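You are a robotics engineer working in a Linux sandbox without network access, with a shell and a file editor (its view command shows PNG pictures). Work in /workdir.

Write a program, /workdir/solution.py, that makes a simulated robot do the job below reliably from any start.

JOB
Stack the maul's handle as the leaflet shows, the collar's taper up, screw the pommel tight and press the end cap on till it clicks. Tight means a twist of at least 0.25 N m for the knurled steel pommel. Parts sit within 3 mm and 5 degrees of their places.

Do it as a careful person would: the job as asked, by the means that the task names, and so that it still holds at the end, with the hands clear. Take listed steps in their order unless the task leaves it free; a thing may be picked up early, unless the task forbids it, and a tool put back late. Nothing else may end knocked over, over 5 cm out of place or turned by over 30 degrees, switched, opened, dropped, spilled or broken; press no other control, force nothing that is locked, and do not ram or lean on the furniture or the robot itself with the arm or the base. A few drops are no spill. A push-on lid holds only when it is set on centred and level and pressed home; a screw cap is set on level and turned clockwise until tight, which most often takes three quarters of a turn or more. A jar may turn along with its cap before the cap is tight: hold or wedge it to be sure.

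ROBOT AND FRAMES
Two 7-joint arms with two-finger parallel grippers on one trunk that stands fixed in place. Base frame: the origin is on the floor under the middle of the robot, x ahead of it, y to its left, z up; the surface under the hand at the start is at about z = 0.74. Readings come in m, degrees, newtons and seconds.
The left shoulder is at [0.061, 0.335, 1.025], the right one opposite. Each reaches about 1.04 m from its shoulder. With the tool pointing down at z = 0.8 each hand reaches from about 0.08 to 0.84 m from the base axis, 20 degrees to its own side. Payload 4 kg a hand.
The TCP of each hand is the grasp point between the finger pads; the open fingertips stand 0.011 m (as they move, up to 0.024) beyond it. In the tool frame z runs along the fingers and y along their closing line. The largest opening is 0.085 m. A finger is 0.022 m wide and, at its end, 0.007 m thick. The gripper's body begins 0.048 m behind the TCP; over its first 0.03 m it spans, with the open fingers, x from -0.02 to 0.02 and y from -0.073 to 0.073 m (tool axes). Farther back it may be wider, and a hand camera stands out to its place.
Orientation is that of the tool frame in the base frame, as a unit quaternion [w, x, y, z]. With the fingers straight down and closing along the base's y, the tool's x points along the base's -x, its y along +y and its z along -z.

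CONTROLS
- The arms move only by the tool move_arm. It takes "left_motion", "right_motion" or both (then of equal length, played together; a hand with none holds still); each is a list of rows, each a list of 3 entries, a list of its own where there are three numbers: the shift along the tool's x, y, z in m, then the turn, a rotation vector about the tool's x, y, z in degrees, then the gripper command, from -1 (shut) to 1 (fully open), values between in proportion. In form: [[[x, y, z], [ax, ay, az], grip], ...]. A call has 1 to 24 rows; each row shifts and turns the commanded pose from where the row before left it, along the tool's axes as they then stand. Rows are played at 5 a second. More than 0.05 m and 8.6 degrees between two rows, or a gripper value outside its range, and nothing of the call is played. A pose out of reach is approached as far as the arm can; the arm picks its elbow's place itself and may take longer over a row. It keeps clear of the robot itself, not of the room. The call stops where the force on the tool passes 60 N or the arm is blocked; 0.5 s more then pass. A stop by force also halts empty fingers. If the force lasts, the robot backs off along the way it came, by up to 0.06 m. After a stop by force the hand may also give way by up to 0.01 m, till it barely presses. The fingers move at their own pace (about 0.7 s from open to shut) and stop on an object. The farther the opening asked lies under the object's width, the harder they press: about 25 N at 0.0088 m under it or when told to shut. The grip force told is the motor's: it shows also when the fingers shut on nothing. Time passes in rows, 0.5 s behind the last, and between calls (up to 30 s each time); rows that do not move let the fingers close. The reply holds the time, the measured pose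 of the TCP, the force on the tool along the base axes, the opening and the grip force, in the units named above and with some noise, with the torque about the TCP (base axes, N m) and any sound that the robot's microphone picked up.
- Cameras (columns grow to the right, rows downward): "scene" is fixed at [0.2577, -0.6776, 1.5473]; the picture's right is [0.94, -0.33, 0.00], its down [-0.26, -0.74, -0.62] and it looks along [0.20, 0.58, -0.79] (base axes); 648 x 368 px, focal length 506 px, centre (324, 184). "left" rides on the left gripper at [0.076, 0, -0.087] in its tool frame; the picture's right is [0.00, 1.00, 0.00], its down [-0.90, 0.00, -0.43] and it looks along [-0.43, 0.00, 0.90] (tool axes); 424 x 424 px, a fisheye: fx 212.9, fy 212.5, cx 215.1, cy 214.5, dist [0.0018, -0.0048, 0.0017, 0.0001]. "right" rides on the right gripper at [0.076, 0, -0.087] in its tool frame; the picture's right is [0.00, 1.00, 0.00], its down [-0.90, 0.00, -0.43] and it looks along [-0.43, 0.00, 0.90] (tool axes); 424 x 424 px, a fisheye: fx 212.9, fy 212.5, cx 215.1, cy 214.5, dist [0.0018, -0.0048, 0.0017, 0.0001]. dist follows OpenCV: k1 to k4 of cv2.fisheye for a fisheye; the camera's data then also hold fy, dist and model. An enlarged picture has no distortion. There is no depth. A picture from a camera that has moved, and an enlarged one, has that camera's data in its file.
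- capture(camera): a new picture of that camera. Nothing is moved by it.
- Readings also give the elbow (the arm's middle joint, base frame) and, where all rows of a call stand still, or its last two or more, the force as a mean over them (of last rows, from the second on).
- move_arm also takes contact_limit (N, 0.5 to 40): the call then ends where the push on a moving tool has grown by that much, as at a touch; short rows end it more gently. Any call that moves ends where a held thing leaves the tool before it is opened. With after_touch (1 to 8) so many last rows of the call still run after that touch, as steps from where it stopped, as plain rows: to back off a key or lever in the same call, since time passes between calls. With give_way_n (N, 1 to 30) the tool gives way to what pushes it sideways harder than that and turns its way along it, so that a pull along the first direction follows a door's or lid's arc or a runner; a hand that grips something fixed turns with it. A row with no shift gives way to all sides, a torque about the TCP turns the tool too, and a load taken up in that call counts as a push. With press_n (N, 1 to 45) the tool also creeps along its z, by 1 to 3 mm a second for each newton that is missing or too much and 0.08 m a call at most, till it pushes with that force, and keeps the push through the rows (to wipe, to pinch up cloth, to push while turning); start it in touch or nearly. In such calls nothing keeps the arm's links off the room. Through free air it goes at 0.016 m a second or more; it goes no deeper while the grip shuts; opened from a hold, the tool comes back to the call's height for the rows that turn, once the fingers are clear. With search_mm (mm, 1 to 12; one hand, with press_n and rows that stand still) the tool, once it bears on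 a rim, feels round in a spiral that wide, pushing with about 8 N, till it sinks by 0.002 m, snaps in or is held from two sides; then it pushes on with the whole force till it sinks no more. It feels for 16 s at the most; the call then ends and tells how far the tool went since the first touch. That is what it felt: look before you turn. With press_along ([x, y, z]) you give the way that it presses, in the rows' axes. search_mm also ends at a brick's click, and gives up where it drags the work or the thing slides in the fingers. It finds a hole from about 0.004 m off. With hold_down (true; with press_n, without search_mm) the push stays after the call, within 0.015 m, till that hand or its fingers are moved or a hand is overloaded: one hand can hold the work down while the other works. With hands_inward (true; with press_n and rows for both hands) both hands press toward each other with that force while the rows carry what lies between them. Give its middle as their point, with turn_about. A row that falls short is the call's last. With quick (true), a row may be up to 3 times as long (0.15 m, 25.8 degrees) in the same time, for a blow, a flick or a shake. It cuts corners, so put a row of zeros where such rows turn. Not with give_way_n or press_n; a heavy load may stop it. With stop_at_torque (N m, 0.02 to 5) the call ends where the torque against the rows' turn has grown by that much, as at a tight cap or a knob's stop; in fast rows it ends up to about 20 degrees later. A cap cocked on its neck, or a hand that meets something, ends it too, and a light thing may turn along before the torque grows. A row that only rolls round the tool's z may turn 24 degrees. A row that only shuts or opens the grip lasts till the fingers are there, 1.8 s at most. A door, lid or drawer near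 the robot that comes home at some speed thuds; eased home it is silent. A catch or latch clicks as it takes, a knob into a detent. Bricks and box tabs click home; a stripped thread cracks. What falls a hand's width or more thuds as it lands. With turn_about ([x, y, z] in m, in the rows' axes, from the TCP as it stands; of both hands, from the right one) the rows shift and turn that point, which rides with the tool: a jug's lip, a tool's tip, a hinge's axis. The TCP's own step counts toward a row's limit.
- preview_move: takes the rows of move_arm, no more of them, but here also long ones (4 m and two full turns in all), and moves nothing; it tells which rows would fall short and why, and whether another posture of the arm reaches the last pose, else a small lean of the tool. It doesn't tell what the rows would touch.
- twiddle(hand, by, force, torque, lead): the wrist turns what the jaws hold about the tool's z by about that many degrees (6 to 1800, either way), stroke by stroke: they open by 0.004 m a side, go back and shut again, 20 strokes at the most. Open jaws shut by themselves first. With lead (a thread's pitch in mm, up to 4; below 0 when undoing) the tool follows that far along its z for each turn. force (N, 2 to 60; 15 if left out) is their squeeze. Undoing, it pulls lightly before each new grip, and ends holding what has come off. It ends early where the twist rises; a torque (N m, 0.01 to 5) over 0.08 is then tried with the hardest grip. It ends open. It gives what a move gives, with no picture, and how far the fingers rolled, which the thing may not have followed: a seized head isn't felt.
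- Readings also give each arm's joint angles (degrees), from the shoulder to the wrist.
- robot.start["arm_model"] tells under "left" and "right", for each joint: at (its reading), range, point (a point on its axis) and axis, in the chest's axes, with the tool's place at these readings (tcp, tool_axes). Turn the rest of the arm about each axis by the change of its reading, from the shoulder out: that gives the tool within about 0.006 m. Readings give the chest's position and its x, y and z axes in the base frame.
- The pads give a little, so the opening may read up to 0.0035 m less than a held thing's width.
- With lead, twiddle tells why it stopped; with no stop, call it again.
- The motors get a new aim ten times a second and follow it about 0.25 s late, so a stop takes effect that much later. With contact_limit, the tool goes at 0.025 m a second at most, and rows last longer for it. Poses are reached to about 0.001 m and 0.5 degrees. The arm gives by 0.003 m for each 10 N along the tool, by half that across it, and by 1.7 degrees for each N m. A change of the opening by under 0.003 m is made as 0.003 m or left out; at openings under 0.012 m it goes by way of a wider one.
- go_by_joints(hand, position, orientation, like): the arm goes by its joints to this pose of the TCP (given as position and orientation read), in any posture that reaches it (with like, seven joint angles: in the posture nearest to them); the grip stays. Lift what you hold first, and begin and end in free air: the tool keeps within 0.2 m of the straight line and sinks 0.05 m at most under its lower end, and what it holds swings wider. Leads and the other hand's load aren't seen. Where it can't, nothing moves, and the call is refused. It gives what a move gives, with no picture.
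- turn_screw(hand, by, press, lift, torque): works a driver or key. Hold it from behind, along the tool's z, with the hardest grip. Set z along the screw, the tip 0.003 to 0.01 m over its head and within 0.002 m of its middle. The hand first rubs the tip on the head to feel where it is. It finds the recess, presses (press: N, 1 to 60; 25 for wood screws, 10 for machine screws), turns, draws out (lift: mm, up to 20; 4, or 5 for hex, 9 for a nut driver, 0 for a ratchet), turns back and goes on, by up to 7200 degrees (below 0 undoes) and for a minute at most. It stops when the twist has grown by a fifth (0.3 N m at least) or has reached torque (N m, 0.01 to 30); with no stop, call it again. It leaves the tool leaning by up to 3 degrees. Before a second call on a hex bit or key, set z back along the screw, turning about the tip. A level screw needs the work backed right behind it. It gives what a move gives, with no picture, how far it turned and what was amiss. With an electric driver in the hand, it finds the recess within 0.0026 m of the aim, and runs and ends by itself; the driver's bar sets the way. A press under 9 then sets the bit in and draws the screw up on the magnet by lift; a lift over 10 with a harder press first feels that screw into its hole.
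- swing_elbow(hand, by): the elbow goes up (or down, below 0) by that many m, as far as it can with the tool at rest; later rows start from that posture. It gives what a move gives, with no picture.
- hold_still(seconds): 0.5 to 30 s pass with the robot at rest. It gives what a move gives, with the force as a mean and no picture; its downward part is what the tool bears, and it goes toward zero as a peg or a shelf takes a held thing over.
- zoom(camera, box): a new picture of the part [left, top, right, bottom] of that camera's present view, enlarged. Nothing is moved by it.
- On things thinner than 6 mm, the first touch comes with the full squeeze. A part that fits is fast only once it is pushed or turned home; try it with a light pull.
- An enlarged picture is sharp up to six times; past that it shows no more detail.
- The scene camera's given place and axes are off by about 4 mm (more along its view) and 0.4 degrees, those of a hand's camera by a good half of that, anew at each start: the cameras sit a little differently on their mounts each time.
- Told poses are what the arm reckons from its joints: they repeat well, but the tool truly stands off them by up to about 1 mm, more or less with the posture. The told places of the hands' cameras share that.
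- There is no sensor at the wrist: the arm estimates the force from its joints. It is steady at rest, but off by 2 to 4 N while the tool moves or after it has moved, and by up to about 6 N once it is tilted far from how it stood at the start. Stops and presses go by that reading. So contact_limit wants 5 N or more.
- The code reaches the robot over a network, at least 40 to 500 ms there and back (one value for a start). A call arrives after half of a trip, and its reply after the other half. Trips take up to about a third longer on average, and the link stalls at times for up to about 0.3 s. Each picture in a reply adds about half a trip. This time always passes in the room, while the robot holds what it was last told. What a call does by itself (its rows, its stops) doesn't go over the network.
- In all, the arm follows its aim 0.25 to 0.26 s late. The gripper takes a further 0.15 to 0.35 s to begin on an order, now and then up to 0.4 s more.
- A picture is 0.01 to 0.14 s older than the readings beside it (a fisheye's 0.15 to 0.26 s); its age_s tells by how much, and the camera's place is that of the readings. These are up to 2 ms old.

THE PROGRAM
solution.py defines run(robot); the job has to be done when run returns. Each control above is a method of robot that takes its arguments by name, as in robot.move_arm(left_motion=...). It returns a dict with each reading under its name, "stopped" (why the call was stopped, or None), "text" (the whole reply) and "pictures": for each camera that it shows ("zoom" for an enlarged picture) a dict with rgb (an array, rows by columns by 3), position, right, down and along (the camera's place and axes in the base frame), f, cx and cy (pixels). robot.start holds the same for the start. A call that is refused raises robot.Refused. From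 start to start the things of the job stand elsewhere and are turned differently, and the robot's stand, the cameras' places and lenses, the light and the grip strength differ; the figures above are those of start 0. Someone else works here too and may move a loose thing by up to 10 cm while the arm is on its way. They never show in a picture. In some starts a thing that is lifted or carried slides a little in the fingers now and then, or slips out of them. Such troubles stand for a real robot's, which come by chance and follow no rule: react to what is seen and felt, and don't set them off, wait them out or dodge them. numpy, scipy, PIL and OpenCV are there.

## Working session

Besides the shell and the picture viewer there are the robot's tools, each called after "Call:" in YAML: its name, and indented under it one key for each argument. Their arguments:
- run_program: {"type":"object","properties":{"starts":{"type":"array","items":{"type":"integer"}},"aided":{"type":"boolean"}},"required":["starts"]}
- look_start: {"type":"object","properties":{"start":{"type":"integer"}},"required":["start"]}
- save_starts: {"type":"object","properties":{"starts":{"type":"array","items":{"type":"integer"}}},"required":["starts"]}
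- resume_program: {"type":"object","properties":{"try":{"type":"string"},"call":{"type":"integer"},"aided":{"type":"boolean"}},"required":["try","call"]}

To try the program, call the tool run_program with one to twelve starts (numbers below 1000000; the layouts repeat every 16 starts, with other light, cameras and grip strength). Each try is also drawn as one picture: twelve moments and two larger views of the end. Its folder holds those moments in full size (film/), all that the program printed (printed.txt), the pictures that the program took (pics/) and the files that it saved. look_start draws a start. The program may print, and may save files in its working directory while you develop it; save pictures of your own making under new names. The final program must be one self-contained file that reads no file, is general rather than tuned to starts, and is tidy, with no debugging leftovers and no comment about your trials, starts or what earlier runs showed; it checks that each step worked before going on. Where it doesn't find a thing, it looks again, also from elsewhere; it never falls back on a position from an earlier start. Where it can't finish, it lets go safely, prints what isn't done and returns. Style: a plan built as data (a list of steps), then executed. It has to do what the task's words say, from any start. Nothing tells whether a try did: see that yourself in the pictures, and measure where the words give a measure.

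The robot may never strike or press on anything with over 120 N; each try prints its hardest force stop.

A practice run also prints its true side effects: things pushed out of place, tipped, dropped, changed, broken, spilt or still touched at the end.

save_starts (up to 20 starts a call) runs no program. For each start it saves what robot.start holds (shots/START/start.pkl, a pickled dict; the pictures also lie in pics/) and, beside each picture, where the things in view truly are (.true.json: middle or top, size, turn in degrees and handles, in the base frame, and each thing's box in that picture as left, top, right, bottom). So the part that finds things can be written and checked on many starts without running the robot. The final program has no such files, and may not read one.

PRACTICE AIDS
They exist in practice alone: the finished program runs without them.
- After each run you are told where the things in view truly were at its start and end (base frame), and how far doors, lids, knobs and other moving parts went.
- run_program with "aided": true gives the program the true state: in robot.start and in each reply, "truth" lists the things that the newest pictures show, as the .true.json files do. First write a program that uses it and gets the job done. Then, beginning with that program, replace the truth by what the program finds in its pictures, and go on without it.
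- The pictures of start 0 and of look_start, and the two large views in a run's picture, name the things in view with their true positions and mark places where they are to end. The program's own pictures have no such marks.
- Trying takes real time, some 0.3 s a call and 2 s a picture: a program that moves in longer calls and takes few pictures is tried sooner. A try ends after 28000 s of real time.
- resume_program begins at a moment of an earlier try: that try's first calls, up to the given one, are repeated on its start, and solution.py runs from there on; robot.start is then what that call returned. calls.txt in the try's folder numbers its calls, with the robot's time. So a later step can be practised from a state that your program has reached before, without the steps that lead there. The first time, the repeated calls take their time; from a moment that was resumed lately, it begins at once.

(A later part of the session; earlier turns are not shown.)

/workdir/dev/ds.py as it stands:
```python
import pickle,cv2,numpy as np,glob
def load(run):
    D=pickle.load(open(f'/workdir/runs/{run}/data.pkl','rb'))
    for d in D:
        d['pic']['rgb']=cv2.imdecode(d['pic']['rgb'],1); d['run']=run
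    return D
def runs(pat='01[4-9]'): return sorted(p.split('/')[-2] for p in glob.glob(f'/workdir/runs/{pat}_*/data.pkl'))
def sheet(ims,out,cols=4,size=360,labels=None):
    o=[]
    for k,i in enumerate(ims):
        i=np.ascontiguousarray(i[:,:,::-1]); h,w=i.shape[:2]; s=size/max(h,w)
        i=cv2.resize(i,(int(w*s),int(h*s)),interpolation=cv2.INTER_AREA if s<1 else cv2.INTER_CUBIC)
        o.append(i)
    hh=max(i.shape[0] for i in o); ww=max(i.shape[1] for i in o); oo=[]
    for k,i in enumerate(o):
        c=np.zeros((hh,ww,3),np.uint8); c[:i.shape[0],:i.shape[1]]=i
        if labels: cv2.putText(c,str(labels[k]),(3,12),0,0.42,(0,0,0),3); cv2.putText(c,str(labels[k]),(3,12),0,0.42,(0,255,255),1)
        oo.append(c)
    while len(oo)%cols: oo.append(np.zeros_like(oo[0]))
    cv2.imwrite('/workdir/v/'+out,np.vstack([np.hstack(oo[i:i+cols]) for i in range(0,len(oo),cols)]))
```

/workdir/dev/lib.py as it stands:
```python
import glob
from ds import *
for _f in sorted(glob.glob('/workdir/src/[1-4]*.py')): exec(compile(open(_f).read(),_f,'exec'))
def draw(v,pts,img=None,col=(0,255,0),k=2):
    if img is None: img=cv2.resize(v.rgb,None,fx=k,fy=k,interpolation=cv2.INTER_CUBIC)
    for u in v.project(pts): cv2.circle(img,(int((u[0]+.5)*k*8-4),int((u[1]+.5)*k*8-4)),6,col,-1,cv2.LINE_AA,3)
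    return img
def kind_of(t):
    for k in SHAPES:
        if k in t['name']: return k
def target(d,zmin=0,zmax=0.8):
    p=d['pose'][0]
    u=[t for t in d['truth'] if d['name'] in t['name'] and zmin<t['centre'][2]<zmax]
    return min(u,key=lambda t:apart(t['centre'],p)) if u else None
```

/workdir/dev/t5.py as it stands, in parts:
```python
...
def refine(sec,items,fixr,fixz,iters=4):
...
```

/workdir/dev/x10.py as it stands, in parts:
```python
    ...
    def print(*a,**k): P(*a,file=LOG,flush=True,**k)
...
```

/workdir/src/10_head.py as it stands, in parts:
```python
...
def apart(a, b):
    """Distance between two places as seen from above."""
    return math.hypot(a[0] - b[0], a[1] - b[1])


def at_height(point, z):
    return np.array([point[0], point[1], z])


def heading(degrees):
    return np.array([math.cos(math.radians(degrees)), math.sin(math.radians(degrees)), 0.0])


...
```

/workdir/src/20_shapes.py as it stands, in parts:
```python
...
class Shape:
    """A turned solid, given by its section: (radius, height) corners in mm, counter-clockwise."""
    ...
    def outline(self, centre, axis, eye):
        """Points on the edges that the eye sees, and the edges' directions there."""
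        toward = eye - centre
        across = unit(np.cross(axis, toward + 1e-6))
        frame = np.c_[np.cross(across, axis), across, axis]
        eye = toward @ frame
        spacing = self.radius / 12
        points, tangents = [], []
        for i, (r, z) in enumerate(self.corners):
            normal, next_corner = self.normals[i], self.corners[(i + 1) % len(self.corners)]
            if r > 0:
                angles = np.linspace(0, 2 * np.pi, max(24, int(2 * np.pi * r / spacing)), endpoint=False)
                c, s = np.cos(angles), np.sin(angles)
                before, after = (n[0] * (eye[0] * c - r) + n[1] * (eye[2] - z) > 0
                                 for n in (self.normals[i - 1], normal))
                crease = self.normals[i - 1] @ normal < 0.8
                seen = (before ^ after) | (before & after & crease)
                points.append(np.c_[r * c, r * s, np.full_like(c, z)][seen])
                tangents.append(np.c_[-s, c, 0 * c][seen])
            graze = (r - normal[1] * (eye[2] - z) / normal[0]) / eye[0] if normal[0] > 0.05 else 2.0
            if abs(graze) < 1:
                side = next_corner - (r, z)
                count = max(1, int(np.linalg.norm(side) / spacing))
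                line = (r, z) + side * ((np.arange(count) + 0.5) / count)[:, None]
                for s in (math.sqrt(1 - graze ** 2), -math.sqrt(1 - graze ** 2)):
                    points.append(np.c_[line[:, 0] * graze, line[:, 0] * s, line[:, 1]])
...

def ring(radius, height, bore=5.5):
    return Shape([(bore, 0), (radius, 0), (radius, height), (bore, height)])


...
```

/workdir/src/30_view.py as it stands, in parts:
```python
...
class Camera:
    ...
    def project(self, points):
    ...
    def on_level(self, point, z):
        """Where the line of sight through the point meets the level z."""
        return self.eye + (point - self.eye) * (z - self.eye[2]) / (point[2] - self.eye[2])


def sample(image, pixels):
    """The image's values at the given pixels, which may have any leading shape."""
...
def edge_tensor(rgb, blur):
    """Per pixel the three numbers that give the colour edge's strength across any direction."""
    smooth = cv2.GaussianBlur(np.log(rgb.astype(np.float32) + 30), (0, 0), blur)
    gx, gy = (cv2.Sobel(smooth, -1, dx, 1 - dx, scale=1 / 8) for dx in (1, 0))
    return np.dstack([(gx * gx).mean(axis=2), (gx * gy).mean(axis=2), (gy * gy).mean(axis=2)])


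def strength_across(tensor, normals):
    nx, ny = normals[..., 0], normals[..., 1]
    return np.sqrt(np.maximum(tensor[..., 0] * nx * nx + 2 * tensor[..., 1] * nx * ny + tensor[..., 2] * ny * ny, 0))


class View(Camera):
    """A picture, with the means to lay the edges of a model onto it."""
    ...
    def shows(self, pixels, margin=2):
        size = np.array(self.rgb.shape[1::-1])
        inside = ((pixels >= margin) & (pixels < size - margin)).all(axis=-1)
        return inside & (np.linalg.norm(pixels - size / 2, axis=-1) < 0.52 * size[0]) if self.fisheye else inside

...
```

Call:
run_program:
  starts: [0,1,13,14,15,2]
  aided: true

```text
start 0: the program ran to its end; ended at 67 s after 43 calls; force stops 0; side effects: none; picture: runs/016_start0/film.png
truly, at the start (base frame, m): maul head middle [0.428, -0.022, 0.851], turned 64.0 degrees; brass collar middle [0.429, -0.369, 0.76], turned -45.0 degrees; black leather washer middle [0.622, 0.133, 0.758], turned -175.0 degrees; red leather washer middle [0.393, -0.14, 0.758], turned 50.0 degrees; brass shim middle [0.485, -0.286, 0.763], turned -88.0 degrees; orange leather washer middle [0.626, 0.045, 0.759], turned -133.0 degrees; cream leather washer middle [0.489, -0.225, 0.759], turned -2.0 degrees; orange leather washer middle [0.624, -0.336, 0.759], turned 98.0 degrees; cream leather washer middle [0.428, 0.185, 0.759], turned -107.0 degrees; brass shim middle [0.475, 0.084, 0.763], turned -88.0 degrees; red leather washer middle [0.362, 0.067, 0.758], turned 116.0 degrees; black leather washer middle [0.598, -0.072, 0.758], turned -1.0 degrees; knurled steel pommel middle [0.507, 0.016, 0.76], turned -67.0 degrees; brass end cap middle [0.475, -0.095, 0.76], turned 115.0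 degrees; maul board middle [0.509, -0.055, 0.753], turned -88.0 degrees
truly, at the end (base frame, m): maul head middle [0.428, -0.022, 0.851], turned 64.0 degrees; black leather washer middle [0.622, 0.133, 0.758], turned -175.0 degrees; red leather washer middle [0.393, -0.14, 0.758], turned 50.0 degrees; orange leather washer middle [0.626, 0.045, 0.759], turned -133.0 degrees; orange leather washer middle [0.624, -0.336, 0.759], turned 98.0 degrees; cream leather washer middle [0.428, 0.185, 0.759], turned -107.0 degrees; brass shim middle [0.475, 0.084, 0.763], turned -88.0 degrees; red leather washer middle [0.362, 0.067, 0.758], turned 116.0 degrees; black leather washer middle [0.598, -0.072, 0.758], turned -1.0 degrees; knurled steel pommel middle [0.507, 0.016, 0.76], turned -67.0 degrees; brass end cap middle [0.475, -0.095, 0.76], turned 115.0 degrees; maul board middle [0.509, -0.055, 0.753], turned -88.0 degrees; maul leaflet middle [0.813, -0.154, 0.873], turned -88.0 degrees; yellow duster middle [0.662, 0.459, 0.763], its own corners [[0.771, 0.485, 0.742], [0.677, 0.469, 0.74], [0.585, 0.368, 0.741], [0.682, 0.488, 0.802]], 20% lying open

start 1: the program ran to its end; ended at 68 s after 37 calls; force stops 0; side effects: none; picture: runs/016_start1/film.png
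truly, at the start (base frame, m): maul head middle [0.399, -0.207, 0.851], turned -13.0 degrees; brass collar middle [0.61, -0.376, 0.76], turned -70.0 degrees; black leather washer middle [0.689, 0.187, 0.744], turned 97.0 degrees; red leather washer middle [0.44, -0.065, 0.758], turned 170.0 degrees; brass shim middle [0.485, -0.322, 0.763], turned -88.0 degrees; orange leather washer middle [0.675, -0.125, 0.759], turned -110.0 degrees; cream leather washer middle [0.508, -0.185, 0.759], turned 90.0 degrees; orange leather washer middle [0.407, -0.33, 0.759], turned -76.0 degrees; cream leather washer middle [0.441, 0.136, 0.759], turned 17.0 degrees; brass shim middle [0.475, 0.047, 0.763], turned -88.0 degrees; red leather washer middle [0.379, 0.121, 0.758], turned -29.0 degrees; black leather washer middle [0.611, -0.267, 0.758], turned -151.0 degrees; knurled steel pommel middle [0.366, 0.036, 0.76], turned 94.0 degrees; brass end cap middle [0.37, -0.09, 0.76], turned -28.0 degrees; maul board middle [0.509, -0.092, 0.753], turned -88.0 degrees; maul leaflet middle [0.82, -0.195, 0.873], turned -88.0 degrees
truly, at the end (base frame, m): maul head middle [0.399, -0.207, 0.851], turned -13.0 degrees; brass collar middle [0.61, -0.376, 0.76], turned -70.0 degrees; black leather washer middle [0.689, 0.187, 0.744], turned 97.0 degrees; red leather washer middle [0.44, -0.065, 0.758], turned 170.0 degrees; brass shim middle [0.485, -0.322, 0.763], turned -88.0 degrees; orange leather washer middle [0.675, -0.125, 0.759], turned -110.0 degrees; cream leather washer middle [0.508, -0.185, 0.759], turned 90.0 degrees; orange leather washer middle [0.407, -0.33, 0.759], turned -76.0 degrees; cream leather washer middle [0.441, 0.136, 0.759], turned 17.0 degrees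; brass shim middle [0.475, 0.047, 0.763], turned -88.0 degrees; red leather washer middle [0.379, 0.121, 0.758], turned -29.0 degrees; black leather washer middle [0.611, -0.267, 0.758], turned -151.0 degrees; knurled steel pommel middle [0.366, 0.036, 0.76], turned 94.0 degrees; brass end cap middle [0.37, -0.09, 0.76], turned -28.0 degrees; yellow duster middle [0.662, 0.459, 0.763], its own corners [[0.771, 0.485, 0.742], [0.677, 0.469, 0.74], [0.585, 0.368, 0.741], [0.682, 0.488, 0.802]], 20% lying open

start 13: the program ran to its end; ended at 77 s after 43 calls; force stops 0; side effects: none; picture: runs/016_start13/film.png
truly, at the start (base frame, m): maul head middle [0.478, -0.001, 0.851], turned -82.0 degrees; brass collar middle [0.35, -0.4, 0.76], turned 147.0 degrees; black leather washer middle [0.604, -0.034, 0.758], turned 83.0 degrees; red leather washer middle [0.482, -0.094, 0.758], turned -18.0 degrees; brass shim middle [0.431, -0.434, 0.763], turned -89.0 degrees; orange leather washer middle [0.56, -0.222, 0.759], turned 82.0 degrees; cream leather washer middle [0.356, -0.094, 0.759], turned -74.0 degrees; orange leather washer middle [0.486, -0.512, 0.759], turned 18.0 degrees; cream leather washer middle [0.398, 0.08, 0.759], turned -87.0 degrees; brass shim middle [0.428, -0.064, 0.763], turned -89.0 degrees; red leather washer middle [0.327, -0.222, 0.758], turned 168.0 degrees; black leather washer middle [0.555, -0.125, 0.758], turned -137.0 degrees; knurled steel pommel middle [0.504, 0.072, 0.76], turned 35.0 degrees; brass end cap middle [0.439, -0.14, 0.76], turned 73.0 degrees; maul board middle [0.459, -0.204, 0.753], turned -89.0 degrees; yellow duster middle [0.612, 0.359, 0.763], its own corners [[0.721, 0.385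, 0.742], [0.627, 0.369, 0.74], [0.535, 0.268, 0.741], [0.632, 0.388, 0.802]], 20% lying open
truly, at the end (base frame, m): maul head middle [0.478, -0.001, 0.851], turned -82.0 degrees; brass collar middle [0.35, -0.4, 0.76], turned 147.0 degrees; black leather washer middle [0.604, -0.034, 0.758], turned 83.0 degrees; red leather washer middle [0.482, -0.094, 0.758], turned -18.0 degrees; brass shim middle [0.431, -0.434, 0.763], turned -89.0 degrees; cream leather washer middle [0.356, -0.094, 0.759], turned -74.0 degrees; cream leather washer middle [0.398, 0.08, 0.759], turned -87.0 degrees; brass shim middle [0.428, -0.064, 0.763], turned -89.0 degrees; red leather washer middle [0.327, -0.222, 0.758], turned 168.0 degrees; black leather washer middle [0.555, -0.125, 0.758], turned -137.0 degrees; knurled steel pommel middle [0.504, 0.072, 0.76], turned 35.0 degrees; brass end cap middle [0.439, -0.14, 0.76], turned 73.0 degrees; maul board middle [0.459, -0.204, 0.753], turned -89.0 degrees; maul leaflet middle [0.808, -0.147, 0.873], turned -99.0 degrees; yellow duster middle [0.612, 0.359, 0.763], its own corners [[0.721, 0.385, 0.742], [0.627, 0.369, 0.74], [0.535, 0.268, 0.741], [0.632, 0.388, 0.802]], 20% lying open

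start 14: the program ran to its end; ended at 95 s after 43 calls; force stops 0; side effects: none; picture: runs/016_start14/film.png
truly, at the start (base frame, m): maul head middle [0.51, 0.069, 0.851], turned -141.0 degrees; brass collar middle [0.555, -0.247, 0.76], turned 88.0 degrees; black leather washer middle [0.676, 0.186, 0.758], turned -85.0 degrees; red leather washer middle [0.408, 0.064, 0.758], turned 148.0 degrees; brass shim middle [0.479, -0.199, 0.763], turned -90.0 degrees; orange leather washer middle [0.639, 0.086, 0.759], turned 104.0 degrees; cream leather washer middle [0.329, -0.111, 0.754], turned 129.0 degrees; orange leather washer middle [0.455, -0.255, 0.759], turned -71.0 degrees; cream leather washer middle [0.421, 0.287, 0.759], turned 69.0 degrees; brass shim middle [0.481, 0.171, 0.763], turned -90.0 degrees; red leather washer middle [0.549, -0.058, 0.758], turned 88.0 degrees; black leather washer middle [0.673, -0.116, 0.758], turned -11.0 degrees; knurled steel pommel middle [0.453, -0.027, 0.76], turned -1.0 degrees; brass end cap middle [0.388, 0.138, 0.76], turned -137.0 degrees; maul board middle [0.51, 0.031, 0.753], turned -90.0 degrees
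truly, at the end (base frame, m): maul head middle [0.51, 0.069, 0.851], turned -141.0 degrees; black leather washer middle [0.676, 0.186, 0.758], turned -85.0 degrees; red leather washer middle [0.408, 0.064, 0.758], turned 148.0 degrees; orange leather washer middle [0.639, 0.086, 0.759], turned 104.0 degrees; cream leather washer middle [0.329, -0.111, 0.754], turned 129.0 degrees; orange leather washer middle [0.455, -0.255, 0.759], turned -71.0 degrees; cream leather washer middle [0.421, 0.287, 0.759], turned 69.0 degrees; brass shim middle [0.481, 0.171, 0.763], turned -90.0 degrees; red leather washer middle [0.549, -0.058, 0.758], turned 88.0 degrees; black leather washer middle [0.673, -0.116, 0.758], turned -11.0 degrees; knurled steel pommel middle [0.453, -0.027, 0.76], turned -1.0 degrees; brass end cap middle [0.388, 0.138, 0.76], turned -137.0 degrees; maul board middle [0.51, 0.031, 0.753], turned -90.0 degrees; maul leaflet middle [0.819, 0.041, 0.873], turned -93.0 degrees; yellow duster middle [0.662, 0.559, 0.763], its own corners [[0.771, 0.585, 0.742], [0.677, 0.569, 0.74], [0.585, 0.468, 0.741], [0.682, 0.588, 0.802]], 20% lying open

start 15: the program ran to its end; ended at 91 s after 43 calls; force stops 0; side effects: none; picture: runs/016_start15/film.png
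truly, at the start (base frame, m): maul head middle [0.481, -0.046, 0.851], turned 8.0 degrees; brass collar middle [0.393, -0.338, 0.76], turned -107.0 degrees; black leather washer middle [0.579, 0.29, 0.758], turned -115.0 degrees; red leather washer middle [0.295, 0.034, 0.758], turned 94.0 degrees; brass shim middle [0.413, -0.252, 0.763], turned -90.0 degrees; orange leather washer middle [0.581, -0.16, 0.759], turned 107.0 degrees; cream leather washer middle [0.32, -0.079, 0.759], turned 30.0 degrees; orange leather washer middle [0.505, -0.236, 0.759], turned -7.0 degrees; cream leather washer middle [0.402, 0.25, 0.759], turned 167.0 degrees; brass shim middle [0.416, 0.118, 0.763], turned -90.0 degrees; red leather washer middle [0.414, 0.061, 0.758], turned 130.0 degrees; black leather washer middle [0.509, 0.091, 0.758], turned -8.0 degrees; knurled steel pommel middle [0.348, 0.038, 0.76], turned 73.0 degrees; brass end cap middle [0.351, 0.094, 0.76], turned 150.0 degrees; maul board middle [0.445, -0.022, 0.753], turned -90.0 degrees; yellow duster middle [0.612, 0.509, 0.763], its own corners [[0.721, 0.535, 0.742], [0.627, 0.519, 0.74], [0.535, 0.418, 0.741], [0.632, 0.538, 0.802]], 20% lying open
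truly, at the end (base frame, m): maul head middle [0.481, -0.046, 0.851], turned 8.0 degrees; brass collar middle [0.393, -0.338, 0.76], turned -107.0 degrees; black leather washer middle [0.579, 0.29, 0.758], turned -115.0 degrees; red leather washer middle [0.295, 0.034, 0.758], turned 94.0 degrees; brass shim middle [0.413, -0.252, 0.763], turned -90.0 degrees; orange leather washer middle [0.581, -0.16, 0.759], turned 107.0 degrees; cream leather washer middle [0.32, -0.079, 0.759], turned 30.0 degrees; orange leather washer middle [0.505, -0.236, 0.759], turned -7.0 degrees; cream leather washer middle [0.402, 0.25, 0.759], turned 167.0 degrees; brass shim middle [0.416, 0.118, 0.763], turned -90.0 degrees; red leather washer middle [0.414, 0.061, 0.758], turned 130.0 degrees; black leather washer middle [0.509, 0.091, 0.758], turned -8.0 degrees; knurled steel pommel middle [0.348, 0.038, 0.76], turned 73.0 degrees; brass end cap middle [0.351, 0.094, 0.76], turned 150.0 degrees; maul board middle [0.445, -0.022, 0.753], turned -90.0 degrees; yellow duster middle [0.612, 0.509, 0.763], its own corners [[0.721, 0.535, 0.742], [0.627, 0.519, 0.74], [0.535, 0.418, 0.741], [0.632, 0.538, 0.802]], 20% lying open

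start 2: the program ran to its end; ended at 61 s after 37 calls; force stops 0; side effects: none; picture: runs/016_start2/film.png
truly, at the start (base frame, m): maul head middle [0.297, -0.147, 0.851], turned -142.0 degrees; brass collar middle [0.538, -0.333, 0.76], turned -70.0 degrees; black leather washer middle [0.553, 0.244, 0.758], turned 171.0 degrees; red leather washer middle [0.268, -0.054, 0.758], turned 65.0 degrees; brass shim middle [0.375, -0.265, 0.763], turned -90.0 degrees; orange leather washer middle [0.537, 0.102, 0.759], turned -105.0 degrees; cream leather washer middle [0.44, -0.14, 0.759], turned -170.0 degrees; orange leather washer middle [0.26, -0.294, 0.759], turned 178.0 degrees; cream leather washer middle [0.425, 0.23, 0.759], turned 65.0 degrees; brass shim middle [0.375, 0.105, 0.763], turned -90.0 degrees; red leather washer middle [0.4, 0.05, 0.758], turned 150.0 degrees; black leather washer middle [0.588, -0.056, 0.751], turned -81.0 degrees; knurled steel pommel middle [0.431, 0.144, 0.76], turned -142.0 degrees; brass end cap middle [0.354, 0.041, 0.76], turned 18.0 degrees; maul board middle [0.405, -0.035, 0.753], turned -90.0 degrees; maul leaflet middle [0.747, 0.065, 0.873], turned -93.0 degrees
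truly, at the end (base frame, m): maul head middle [0.297, -0.147, 0.851], turned -142.0 degrees; brass collar middle [0.538, -0.333, 0.76], turned -70.0 degrees; black leather washer middle [0.553, 0.244, 0.758], turned 171.0 degrees; red leather washer middle [0.268, -0.054, 0.758], turned 65.0 degrees; brass shim middle [0.375, -0.265, 0.763], turned -90.0 degrees; orange leather washer middle [0.537, 0.102, 0.759], turned -105.0 degrees; cream leather washer middle [0.44, -0.14, 0.759], turned -170.0 degrees; orange leather washer middle [0.26, -0.294, 0.759], turned 178.0 degrees; cream leather washer middle [0.425, 0.23, 0.759], turned 65.0 degrees; brass shim middle [0.375, 0.105, 0.763], turned -90.0 degrees; red leather washer middle [0.4, 0.05, 0.758], turned 150.0 degrees; black leather washer middle [0.588, -0.056, 0.751], turned -81.0 degrees; knurled steel pommel middle [0.431, 0.144, 0.76], turned -142.0 degrees; brass end cap middle [0.354, 0.041, 0.76], turned 18.0 degrees; yellow duster middle [0.562, 0.509, 0.763], its own corners [[0.671, 0.535, 0.742], [0.577, 0.519, 0.74], [0.485, 0.418, 0.741], [0.582, 0.538, 0.802]], 20% lying open
```

```bash
cd /workdir/dev; tail -n 12 ../runs/016_*/log.txt | cut -c1-200; cat > t6.py <<'E'
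from lib import *
D=load('016_start13')
ims=[d['pic']['rgb'] for d in D if d['tag']=='side']+[d['pic']['rgb'] for d in D if d['tag']=='calib'][:3]
S=Shape([(0, 0), (29, 0), (29, 68), (23, 68), (23, 72),(5,72),(4.8,170),(4,170),(4,192),(3,193),(0,193)])
ims=[]
for d in [d for d in D if d['tag']=='side']+[d for d in D if d['tag']=='calib'][:3]:
    v=View(d['pic']); c=np.array([0.478,-0.001,0.754+0.0965]); 
    if d['tag']=='calib': c,a,s=v.fit(S,c,UP,0.005,0.003,0.3)
    ims.append(draw(v,S.outline(c,UP,v.eye)[0]))
sheet(ims,'a.png',3,560)
E
python t6.py
```

```text
==> ../runs/016_start0/log.txt <==
left [3.7, 6.8, -1.0, 89.3, 0.2, 84.2, 55.4]
right [4.2, 6.7, -0.6, 89.4, 0.2, 83.9, 55.3]
short right [-0.0003  0.0014  0.0009] [-9.1, 5.6, 6.3, 94.2, -0.6, 80.4, 75.4]
short left [0.0015 0.0009 0.001 ] [28.7, 31.8, -25.4, 74.9, 13.4, 76.2, 80.1]
short left [0.0022 0.0013 0.0006] [-37.1, 7.3, -24.7, 93.1, 2.8, 80.3, 72.4]
short right [ 0.0006  0.0001 -0.0014] [24.2, 28.2, -24.8, 81.0, 11.7, 73.9, 80.6]

==> ../runs/016_start1/log.txt <==
left [6.2, 6.6, 1.9, 89.5, -0.2, 83.9, 55.7]
right [6.4, 6.6, 2.0, 89.4, -0.1, 84.1, 55.8]
short right [-0.0015  0.0008 -0.0009] [-11.0, 5.4, 4.6, 94.7, -0.5, 79.9, 75.2]
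short left [-0.0005  0.0001  0.0015] [-13.3, 5.6, 1.8, 94.0, 0.0, 80.4, 75.0]
short right [-0.0002 -0.0015  0.0005] [8.5, 21.3, -9.1, 72.2, 3.1, 86.7, 72.6]
short left [ 0.0002  0.0003 -0.0021] [-51.7, 8.9, -42.4, 93.5, 5.8, 79.9, 68.4]
short right [ 0.0017 -0.0008  0.0005] [-8.0, 5.8, 7.9, 94.0, -0.7, 80.3, 76.3]

==> ../runs/016_start13/log.txt <==
left [-1.5, 6.8, -6.8, 89.3, 0.7, 83.9, 54.5]
right [1.7, 6.8, -3.3, 89.2, 0.4, 84.0, 55.2]
short right [ 0.0008  0.0011 -0.0007] [-11.6, 5.5, 3.6, 94.6, -0.4, 79.6, 75.3]
short left [-0.0024  0.001  -0.0006] [-11.6, 5.2, 4.2, 94.9, -0.4, 79.7, 75.4]
short left [ 0.0022  0.0003 -0.0008] [-30.4, 6.9, -17.4, 93.4, 1.9, 80.2, 72.9]
short right [0.002  0.0004 0.0005] [-29.2, 6.6, -16.3, 93.4, 2.0, 80.2, 73.0]

==> ../runs/016_start14/log.txt <==
left [-0.1, 7.0, -5.3, 89.2, 0.6, 84.2, 54.8]
right [1.2, 6.9, -4.0, 89.2, 0.6, 84.1, 54.9]
short left [-0.0013  0.0025 -0.0005] [19.3, 32.1, -18.2, 73.1, 9.6, 76.6, 83.4]
short right [ 0.0002 -0.002   0.0007] [32.0, 45.2, -23.7, 50.1, 16.4, 87.5, 81.9]
short right [ 0.0001  0.0011 -0.0015] [39.5, 43.4, -5.1, 51.0, 3.5, 85.6, -1.4]

==> ../runs/016_start15/log.txt <==
left [4.9, 6.5, 0.2, 89.5, 0.1, 83.8, 55.2]
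right [0.7, 6.7, -4.5, 89.4, 0.5, 83.8, 54.9]
short left [ 0.0013 -0.0003 -0.001 ] [1.0, 10.3, -4.2, 87.2, 0.6, 82.2, 85.0]
short left [-0.0014 -0.0006  0.0003] [-10.1, 5.4, 5.8, 94.5, -0.9, 80.2, 76.0]
short right [ 0.0013 -0.0013  0.0005] [16.2, 16.3, -13.0, 79.5, 3.6, 84.1, 60.8]
short left [ 0.001   0.0005 -0.0022] [31.7, 39.1, -20.9, 61.6, 13.5, 81.6, 81.7]
short left [ 0.0006  0.0011 -0.0016] [-28.8, 6.7, -15.3, 93.6, 1.6, 80.1, 73.6]
short right [ 0.0002  0.0006 -0.0021] [21.8, 31.0, -21.1, 75.9, 11.5, 75.1, 81.6]
short right [-0.0018 -0.0009 -0.0003] [-16.9, 5.4, -1.6, 94.7, -0.1, 79.7, 75.4]

==> ../runs/016_start2/log.txt <==
left [4.4, 6.8, -0.2, 89.2, 0.1, 84.1, 55.4]
right [-0.1, 6.9, -5.4, 89.2, 0.7, 84.0, 54.8]
short right [-0.0011  0.0009 -0.0007] [15.2, 11.0, -14.6, 86.7, 2.9, 82.9, 60.5]
short left [-0.0008  0.0011 -0.001 ] [47.3, 36.0, -31.0, 69.8, 18.2, 79.1, 77.1]
short left [-0.0009 -0.0012 -0.0009] [70.0, 32.6, 11.6, 70.7, -6.4, 77.2, -84.8]
short left [0.0009 0.0013 0.0016] [-41.5, 7.5, -29.9, 92.9, 3.6, 80.5, 71.2]
```

View /workdir/v/a.png

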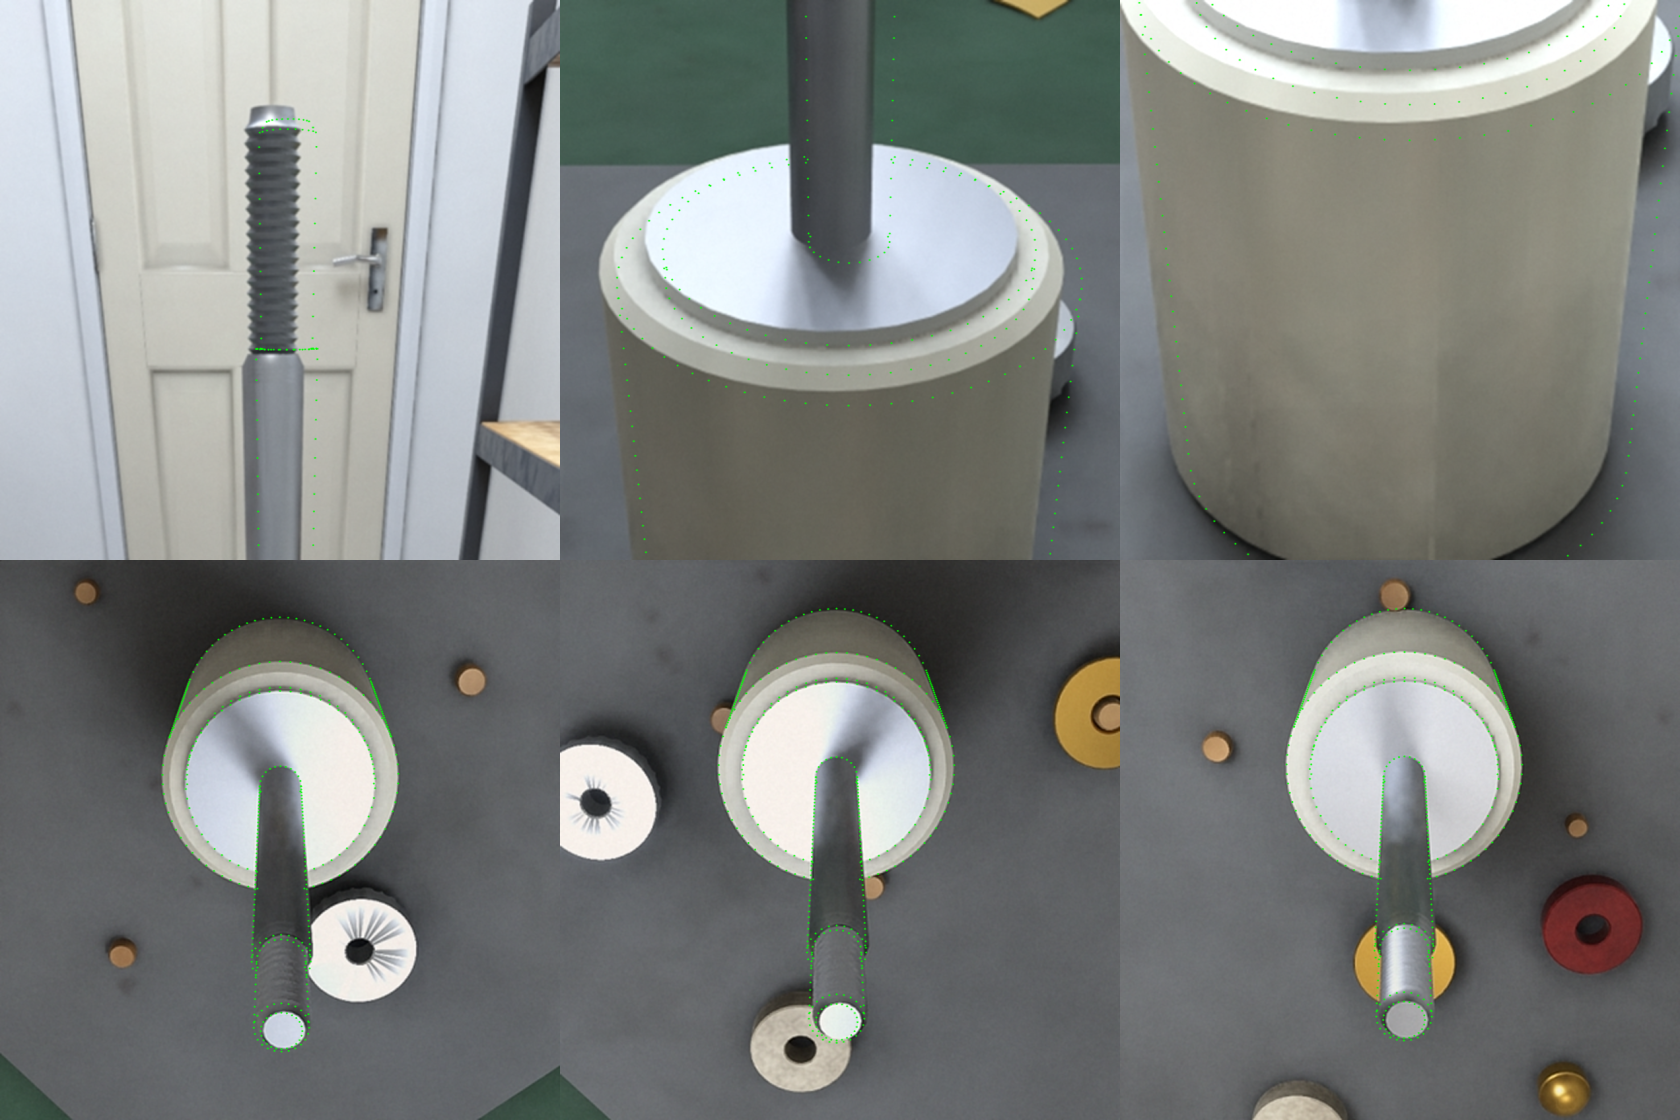

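```bash
cd /workdir/dev; cat > t7.py <<'E'
from t5 import *
it=[]
for r in runs('016'):
  for d in load(r):
    if d['tag']=='calib':
        t=[t for t in d['truth'] if 'head' in t['name']][0]; it.append((View(d['pic']),at_height(t['centre'],0.754+0.0965)))
refine([(0,0),(26.5,0),(29,2.5),(29,67.5),(26.3,70),(23,70),(23,72),(5,72),(5,167),(3.85,168.5),(3.85,190.8),(3,191),(3,193),(0,193)],it,[0,3,13],[0,1,6,7,12,13],4)
E
python t7.py
```

```text
  ag [0.59 0.66 0.7 ] [[0.0, 0.0], [26.5, 0.0], [29.0, 2.5], [29.0, 67.5], [26.3, 70.0], [23.0, 70.0], [23.0, 72.0], [5.0, 72.0], [5.0, 167.0], [3.85, 168.5], [3.85, 190.8], [3.0, 191.0], [3.0, 193.0], [0.0, 193.0]]
  ag [0.67 0.78 0.83] [[0.0, 0.0], [26.5, 0.0], [29.03, 2.37], [29.0, 67.62], [26.95, 69.79], [22.91, 71.0], [22.91, 72.0], [4.95, 72.0], [4.93, 166.94], [3.95, 168.63], [3.98, 190.98], [2.99, 192.35], [2.99, 193.0], [0.0, 193.0]]
  ag [0.68 0.77 0.83] [[0.0, 0.0], [26.5, 0.0], [29.02, 2.29], [29.0, 67.7], [26.95, 69.79], [22.93, 71.65], [22.91, 72.0], [4.94, 72.0], [4.93, 166.83], [3.98, 168.67], [3.98, 191.05], [3.04, 192.81], [2.99, 193.0], [0.0, 193.0]]
  ag [0.68 0.77 0.83] [[0.0, 0.0], [26.5, 0.0], [29.0, 2.25], [29.0, 67.78], [26.95, 69.79], [22.93, 71.85], [22.91, 72.0], [4.93, 72.0], [4.94, 166.75], [3.99, 168.71], [3.98, 190.98], [3.05, 192.89], [2.99, 193.0], [0.0, 193.0]]
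```

```bash
cd /workdir; python - <<'E'
s=open('src/20_shapes.py').read()
s=s.replace('''            if r > 0:
''','''            previous = self.normals[i - 1]
            if r > 0 and previous[0] * normal[1] > previous[1] * normal[0]:
''').replace('''                before, after = (n[0] * (eye[0] * c - r) + n[1] * (eye[2] - z) > 0
                                 for n in (self.normals[i - 1], normal))
                crease = self.normals[i - 1] @ normal < 0.8
                seen = (before ^ after) | (before & after & crease)
''','''                before, after = (n[0] * (eye[0] * c - r) + n[1] * (eye[2] - z) > 0 for n in (previous, normal))
                seen = (before ^ after) | (before & after & (previous @ normal < 0.9))
''')
i=s.index('def ring(')
s=s[:i]+'''def ring(radius, height, bore=5.6):
    return Shape([(bore, 0), (radius, 0), (radius, height), (bore, height)])


SHAPES = {
    "collar": Shape([(5.7, 0), (21, 0), (21, 4), (15.6, 13), (5.7, 13)]),
    "black": ring(15, 9),
    "red": ring(16, 9),
    "orange": ring(17, 11),
    "cream": ring(17, 11),
    "shim": ring(16.5, 3, bore=5.8),
    "pommel": Shape([(4.6, 0), (17, 0), (18, 13), (4.6, 13)]),
    "cap": Shape([(0, 0), (8.8, 0), (9, 7.7), (8.2, 8.7), (6.4, 10.9), (3.5, 12.5), (0, 13)]),
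}


def maul_shape(stacked):
    """The head with its tang and the given parts on it; the loose parts' own edges are left out."""
    section = [(0, 0), (27, 0), (29, 2), (29, 68), (27, 70), (23, 70), (23, 72)]
    z = HEAD_HEIGHT / MM
    for kind in stacked:
        radius, height = SHAPES[kind].radius / MM - 0.01 * len(section), SHAPES[kind].height / MM
        section += [(radius, z), (radius, z + height)]
        z += height
    unsure = (HEAD_HEIGHT + MM / 10, (z + 0.1) * MM) if stacked else (0.0, 0.0)
    if z < 167:
        section += [(4.95, z), (4.95, 167)]
        z = 168.5
    section += [(4, z), (4, 191), (3, 191), (3, 193), (0, 193)]
    return Shape(section, unsure)


'''
open('src/20_shapes.py','w').write(s)
E
cd dev; cat > t8.py <<'E'
from lib import *
def solve(obs,zc,rot=0.3):
    A=[];b=[]
    for R,eye,c,a in obs:
        for off in(-0.03,0.09):
            P=c+off*a; lever=P-eye
            A.append(np.c_[R,np.cross(R.T,lever).T,-np.eye(3)[:,:2]]); b.append(np.array([0,0,zc+off])-P)
    A=np.vstack(A+[np.c_[np.diag([1/.003]*3+[1/math.radians(rot)]*3),np.zeros((6,2))]*0.0003]); b=np.r_[np.concatenate(b),np.zeros(6)]
    x=np.linalg.lstsq(A,b,rcond=None)[0]
    return x,(A@x-b)[:-6].reshape(-1,3)
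S=maul_shape([])
for r in runs('016'):
  D=load(r)
  for arm in('left','right'):
    obs=[];ag=[]
    for d in D:
      if d['tag']=='calib' and d['arm']==arm:
        t=[t for t in d['truth'] if 'head' in t['name']][0]; v=View(d['pic']); c0=at_height(t['centre'],0.754+0.0965)
        c,a,s=v.fit(S,c0,UP,0.008,0.004,0.5); obs.append((d['pose'][1],v.eye,c,a)); ag.append(s)
    x,res=solve(obs,c0[2])
    print(r,arm,np.round(ag,2),'t',(x[:3]*1000).round(1),'r',np.degrees(x[3:6]).round(2),'H',((x[6:]-c0[:2])*1000).round(1),'res',(res.std(0)*1000).round(2),'dz',[round((o[2][2]-c0[2])*1000,1) for o in obs])
E
python t8.py
```

```text
016_start0 left [0.73 0.74 0.67] t [ 0.5  0.3 -1.3] r [-0.16  0.05 -0.  ] H [ 0.7 -0.2] res [0.07 0.14 0.1 ] dz [np.float64(-1.3), np.float64(-1.1), np.float64(-1.3)]
016_start0 right [0.64 0.7  0.75] t [2.1 0.5 0.2] r [-0.09 -0.1  -0.01] H [-0.6  0.2] res [0.34 0.21 0.64] dz [np.float64(-0.8), np.float64(0.7), np.float64(0.3)]
016_start1 left [0.71 0.71 0.65] t [ 1.9  1.3 -1.9] r [-0.36 -0.06 -0.02] H [0.7 0.8] res [0.13 0.07 0.33] dz [np.float64(-2.3), np.float64(-2.0), np.float64(-1.5)]
016_start1 right [0.58 0.6  0.69] t [-1.1  1.  -1.6] r [-0.01  0.02 -0.02] H [ 0.6 -0.9] res [0.13 0.06 0.05] dz [np.float64(-1.7), np.float64(-1.6), np.float64(-1.7)]
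016_start13 left [0.72 0.75 0.7 ] t [ 1.7 -1.   2.3] r [-0.23  0.05  0.01] H [1.1 0.3] res [0.08 0.09 0.19] dz [np.float64(2.1), np.float64(2.5), np.float64(2.6)]
016_start13 right [0.61 0.67 0.73] t [-0.5  1.1 -0.2] r [ 0.04  0.06 -0.02] H [-0.1 -0.3] res [0.12 0.16 0.38] dz [np.float64(0.3), np.float64(-0.6), np.float64(-0.1)]
016_start14 left [0.71 0.71 0.63] t [ 0.1 -0.3  0.9] r [-0.06 -0.16 -0.01] H [0.8 1.2] res [0.11 0.11 0.11] dz [np.float64(0.8), np.float64(0.6), np.float64(0.7)]
016_start14 right [0.61 0.66 0.73] t [-0.4 -0.5  5.5] r [ 0.1  -0.08  0.01] H [0.4 0. ] res [0.09 0.07 0.02] dz [np.float64(5.5), np.float64(5.4), np.float64(5.4)]
016_start15 left [0.71 0.71 0.61] t [1.3 1.6 0.7] r [-0.17 -0.15 -0.01] H [ 1.2 -0.9] res [0.14 0.14 0.17] dz [np.float64(0.7), np.float64(0.3), np.float64(0.4)]
016_start15 right [0.58 0.65 0.72] t [-0.8  1.  -0.3] r [-0.07  0.16 -0.01] H [ 1.1 -1. ] res [0.16 0.15 0.08] dz [np.float64(-0.0), np.float64(-0.1), np.float64(-0.2)]
016_start2 left [0.71 0.75 0.66] t [-0.4 -0.1  3.7] r [ 0.38 -0.04  0.04] H [ 0.2 -0.1] res [0.36 0.43 0.23] dz [np.float64(3.8), np.float64(3.8), np.float64(3.3)]
016_start2 right [0.63 0.66 0.75] t [-3.6  1.4  5.2] r [-0.11  0.09 -0.03] H [-0.3 -0.7] res [0.14 0.2  0.24] dz [np.float64(5.6), np.float64(5.3), np.float64(5.0)]
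```

```bash
cd /workdir
cat > src/40_find.py <<'E'
# ---------------------------------------------------------------- finding things

@dataclass
class Board:
    """The grey board, its long side across the robot."""
    centre: np.ndarray
    yaw: float

    def place(self, x, y):
        return self.centre + x * heading(self.yaw) + y * heading(self.yaw + 90)

    def edge(self, point):
        """How far inside the nearest edge the point is, and the way out across that edge."""
        ways = [heading(self.yaw + 90 * k) for k in range(4)]
        depths = [BOARD_HALF[k % 2] - (point - self.centre) @ way for k, way in enumerate(ways)]
        return min(depths), ways[int(np.argmin(depths))]

    def rim(self):
        """Points along the edges and the way out at each."""
        points, ways = [], []
        for k in range(4):
            out, along = heading(self.yaw + 90 * k), heading(self.yaw + 90 * k + 90)
            spread = np.linspace(-0.95, 0.95, 24)[:, None] * BOARD_HALF[1 - k % 2]
            points.append(self.centre + BOARD_HALF[k % 2] * out + spread * along)
            ways.append(np.tile(out, (len(spread), 1)))
        return np.vstack(points), np.vstack(ways)


def find_board(views):
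    """The board, as the rectangle that is grey inside and has the table's green round it; None if unseen."""
    cell = 2 * MM
    xs, ys = np.arange(-0.1, 1.1, cell), np.arange(-0.9, 0.9, cell)
    grid = np.dstack([*np.meshgrid(xs, ys), np.full((len(ys), len(xs)), BOARD_Z)])
    greens = []
    for view in views:
        pixels = view.project(grid)
        light = np.log(cv2.blur(sample(view.rgb, pixels).astype(np.float32), (3, 3)) + 10)
        greens.append(np.where(view.shows(pixels), light[..., 1] - light[..., [0, 2]].mean(axis=2), np.nan))

    def contrast(board):
        points, ways = board.rim()
        outside, inside = ((points + side * ways - grid[0, 0])[:, :2] / cell for side in (0.004, -0.004))
        return sum(np.nansum(np.clip(sample(green, outside) - sample(green, inside), -0.15, 0.15))
                   for green in greens) / (0.15 * len(points))

    def best_near(board, reach, step, yaws):
        shifts = np.arange(-reach, reach + step / 2, step)
        return max((Board(board.centre + [dx, dy, 0], board.yaw + yaw) for dx in shifts for dy in shifts
                    for yaw in yaws), key=contrast)

    scores = []
    for yaw in range(-10, 11, 2):
        points, ways = Board(np.zeros(3), yaw).rim()
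        kernel = np.zeros((451, 301), np.float32)
        for side in (0.005, 0.012, -0.005, -0.012):
            columns, rows = np.round((points + side * ways)[:, :2] / cell + (150, 225)).astype(int).T
            kernel[rows, columns] = np.sign(side)
        score = sum(cv2.filter2D(np.nan_to_num(np.clip(green, -0.1, 0.4), nan=0.1), -1, kernel) for green in greens)
        scores.append((score.max(), yaw, grid.reshape(-1, 3)[score.argmax()]))
    _, yaw, centre = max(scores, key=lambda entry: entry[0])
    board = best_near(Board(centre, yaw), 0.008, 0.002, np.arange(-1.5, 1.6, 0.5))
    return board if contrast(board) > 0.4 else None


def round_things(view, middle, half, z, radii, least):
    """Places on the level z that have edges all round them within the radii (mm), the clearest first."""
    xs, ys = (middle[k] + np.arange(-half[k], half[k], MM) for k in range(2))
    grid = np.dstack([*np.meshgrid(xs, ys), np.full((len(ys), len(xs)), z)])
    pixels = view.project(grid)
    tensor = edge_tensor(sample(cv2.GaussianBlur(view.rgb, (0, 0), 0.7), pixels), 1.0)
    faint = 0.004 + 2 * np.median(np.sqrt(tensor[..., 0] + tensor[..., 2]))
    shown, votes = view.shows(pixels), []
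    for angle in range(0, 360, 20):
        way = heading(angle)[:2]
        edge = np.maximum(strength_across(tensor, way) - strength_across(tensor, heading(angle + 90)), 0) * shown
        spoke = np.zeros((2 * radii[1] + 1,) * 2, np.uint8)
        cv2.line(spoke, *(tuple(int(round(v)) for v in radii[1] + r * way) for r in radii), 1)
        votes.append(cv2.dilate((edge / (edge + faint)).astype(np.float32), spoke))
    score = cv2.GaussianBlur(np.sort(votes, axis=0)[1:10].mean(axis=0), (0, 0), 1.0)
    peaks = (score == ndimage.maximum_filter(score, radii[0] + radii[1])) & (score > least)
    order = np.argsort(-score[peaks])
    return grid[peaks][order], score[peaks][order]
E
cd dev; cat > t9.py <<'E'
from lib import *
import time
for r in runs():
    D=load(r); V=[View(d['pic']) for d in D if d['tag']=='raw']
    T={(t['name'],tuple(t['centre'])):t for d in D if d['tag'] in('raw','survey') for t in d['truth'] if 'centre' in t}
    bd=[t for t in T.values() if 'board' in t['name']][0]; H=[t for t in T.values() if 'head' in t['name']][0]
    t0=time.time(); b=find_board(V); t1=time.time()
    parts=[t for t in T.values() if kind_of(t)]
    best=np.zeros(len(parts)); fp=[]; hs=[];hf=[]
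    for d in D:
        if d['tag']!='survey': continue
        v=View(d['pic']); m=at_height(d['pose'][0],0)+0.045*d['pose'][1][:,0]; m[0]=b.centre[0]
        for radii in((13,20),(7,11)):
            P,S=round_things(v,m,(0.26,0.18),0.763,radii,0.1)
            for p,s in zip(P,S):
                ds=[apart(v.on_level(np.array(t['centre']),0.763),p) for t in parts]; i=np.argmin(ds)
                if ds[i]<0.010 and (radii[0]==7)==('cap' in parts[i]['name']): best[i]=max(best[i],s)
                elif ds[i]>0.025 and b.edge(p)[0]>-0.06: fp.append(s)
        P,S=round_things(v,m,(0.26,0.18),0.823,(27,31),0.1)
        for p,s in zip(P,S): (hs if apart(p,H['centre'])<0.008 else hf).append(s)
    o=np.argsort(best)[:3]; fp=np.array(fp)
    print(r[4:],((b.centre-bd['centre'])[:2]*1000).round(),round(b.yaw-bd['yaw']-90,1),'%.1f %.1f'%(t1-t0,time.time()-t1),len(parts),[(kind_of(parts[i]),parts[i]['tilt'],round(float(best[i]),2)) for i in o],'fp',[int((fp>x).sum()) for x in(.2,.3,.4)],'head',np.round(hs,2),np.round(max(hf),2))
E
python t9.py
```

```text
start19 [1. 0.] 0.0 1.1 1.7 14 [('orange', 0, 0.0), ('orange', 48, 0.81), ('red', 0, 0.83)] fp [165, 77, 47] head [0.75 0.83] 0.48
start21 [ 1. -1.] 0.0 1.1 1.9 15 [('red', 0, 0.0), ('orange', 0, 0.18), ('red', 52, 0.75)] fp [149, 58, 36] head [0.84 0.91] 0.39
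start100 [0. 1.] -0.5 1.2 1.9 14 [('black', 0, 0.0), ('collar', 0, 0.77), ('orange', 0, 0.81)] fp [232, 79, 45] head [0.83 0.88] 0.53
start102 [-2.  1.] 0.0 1.3 1.8 13 [('red', 0, 0.76), ('red', 0, 0.82), ('pommel', 0, 0.83)] fp [147, 69, 46] head [0.8 0.5] 0.35
start103 [-1. -2.] -0.5 1.1 1.8 15 [('cream', 0, 0.0), ('cream', 0, 0.0), ('red', 0, 0.78)] fp [163, 74, 40] head [0.91 0.87] 0.37
start104 [1. 1.] -0.5 1.3 1.7 15 [('black', 0, 0.13), ('black', 51, 0.67), ('red', 0, 0.78)] fp [175, 69, 39] head [0.85 0.9 ] 0.41
start105 [-1. -1.] 0.5 1.2 2.0 14 [('pommel', 0, 0.0), ('orange', 0, 0.79), ('red', 0, 0.84)] fp [138, 57, 34] head [0.83 0.88] 0.5
start106 [3. 1.] 0.0 1.2 1.8 14 [('cream', 0, 0.0), ('red', 0, 0.83), ('red', 0, 0.84)] fp [172, 72, 42] head [0.89 0.88] 0.43
start107 [2. 0.] -0.5 1.2 1.6 13 [('red', 0, 0.8), ('orange', 0, 0.82), ('black', 0, 0.82)] fp [195, 89, 56] head [0.89 0.8 ] 0.46
start108 [-1. -3.] 0.5 1.3 1.8 13 [('red', 0, 0.83), ('orange', 0, 0.85), ('orange', 0, 0.86)] fp [248, 115, 63] head [0.82] 0.81
start0 [-1. -1.] -1.0 1.1 1.6 13 [('orange', 0, 0.82), ('orange', 0, 0.85), ('cap', 0, 0.86)] fp [231, 97, 59] head [0.87 0.89] 0.46
start1 [1. 2.] -1.0 1.1 1.6 13 [('collar', 0, 0.76), ('orange', 0, 0.8), ('red', 0, 0.82)] fp [250, 104, 49] head [0.82] 0.42
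start13 [-3.  2.] -1.0 1.0 1.6 13 [('red', 0, 0.84), ('cap', 0, 0.86), ('orange', 0, 0.86)] fp [136, 56, 33] head [0.83 0.93] 0.43
start14 [ 2. -1.] -0.5 1.2 1.7 13 [('black', 0, 0.79), ('red', 0, 0.81), ('orange', 0, 0.83)] fp [187, 87, 45] head [0.92 0.85] 0.57
start15 [3. 0.] -1.0 1.3 1.9 13 [('red', 0, 0.77), ('cream', 0, 0.81), ('orange', 0, 0.82)] fp [201, 82, 51] head [0.84 0.87] 0.38
start2 [-5. -1.] -0.5 1.3 1.9 13 [('red', 0, 0.79), ('collar', 0, 0.81), ('orange', 0, 0.85)] fp [207, 70, 33] head [] 0.84
numpy/_core/_methods.py:134: RuntimeWarning: overflow encountered in reduce
  ret = umr_sum(arr, axis, dtype, out, keepdims, where=where)
```

```bash
cd /workdir; sed -i 's/votes.append(cv2.dilate((edge \/ (edge + faint)).astype(np.float32), spoke))/votes.append(cv2.dilate((edge \/ (edge + faint)).astype(np.float32), spoke, borderValue=0))/' src/40_find.py; cd dev; cat > t10.py <<'E'
from lib import *
ims=[]
for r in ['016_start2','015_start108']:
    D=load(r); b=find_board([View(d['pic']) for d in D if d['tag']=='raw'])
    for d in D:
        if d['tag']!='survey': continue
        v=View(d['pic']); m=at_height(d['pose'][0],0)+0.045*d['pose'][1][:,0]; m[0]=b.centre[0]; im=v.rgb.copy()
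        for radii,z,col in(((13,20),.763,(0,255,0)),((7,11),.763,(0,255,255)),((27,31),.823,(255,0,255)),((3,5),.763,(255,255,0))):
            P,S=round_things(v,m,(0.26,0.18),z,radii,0.5)
            for p,s in zip(P,S):
                u=v.project(p).astype(int); cv2.circle(im,tuple(map(int,u)),int(radii[1]*.75),col,1)
                if radii[0]>3: cv2.putText(im,'%d'%(s*100),(int(u[0])+12,int(u[1])+radii[0]-12),0,0.35,col)
        ims.append(im)
sheet(ims,'a.png',4,470)
E
python t10.py
```

```text
(no output)
```

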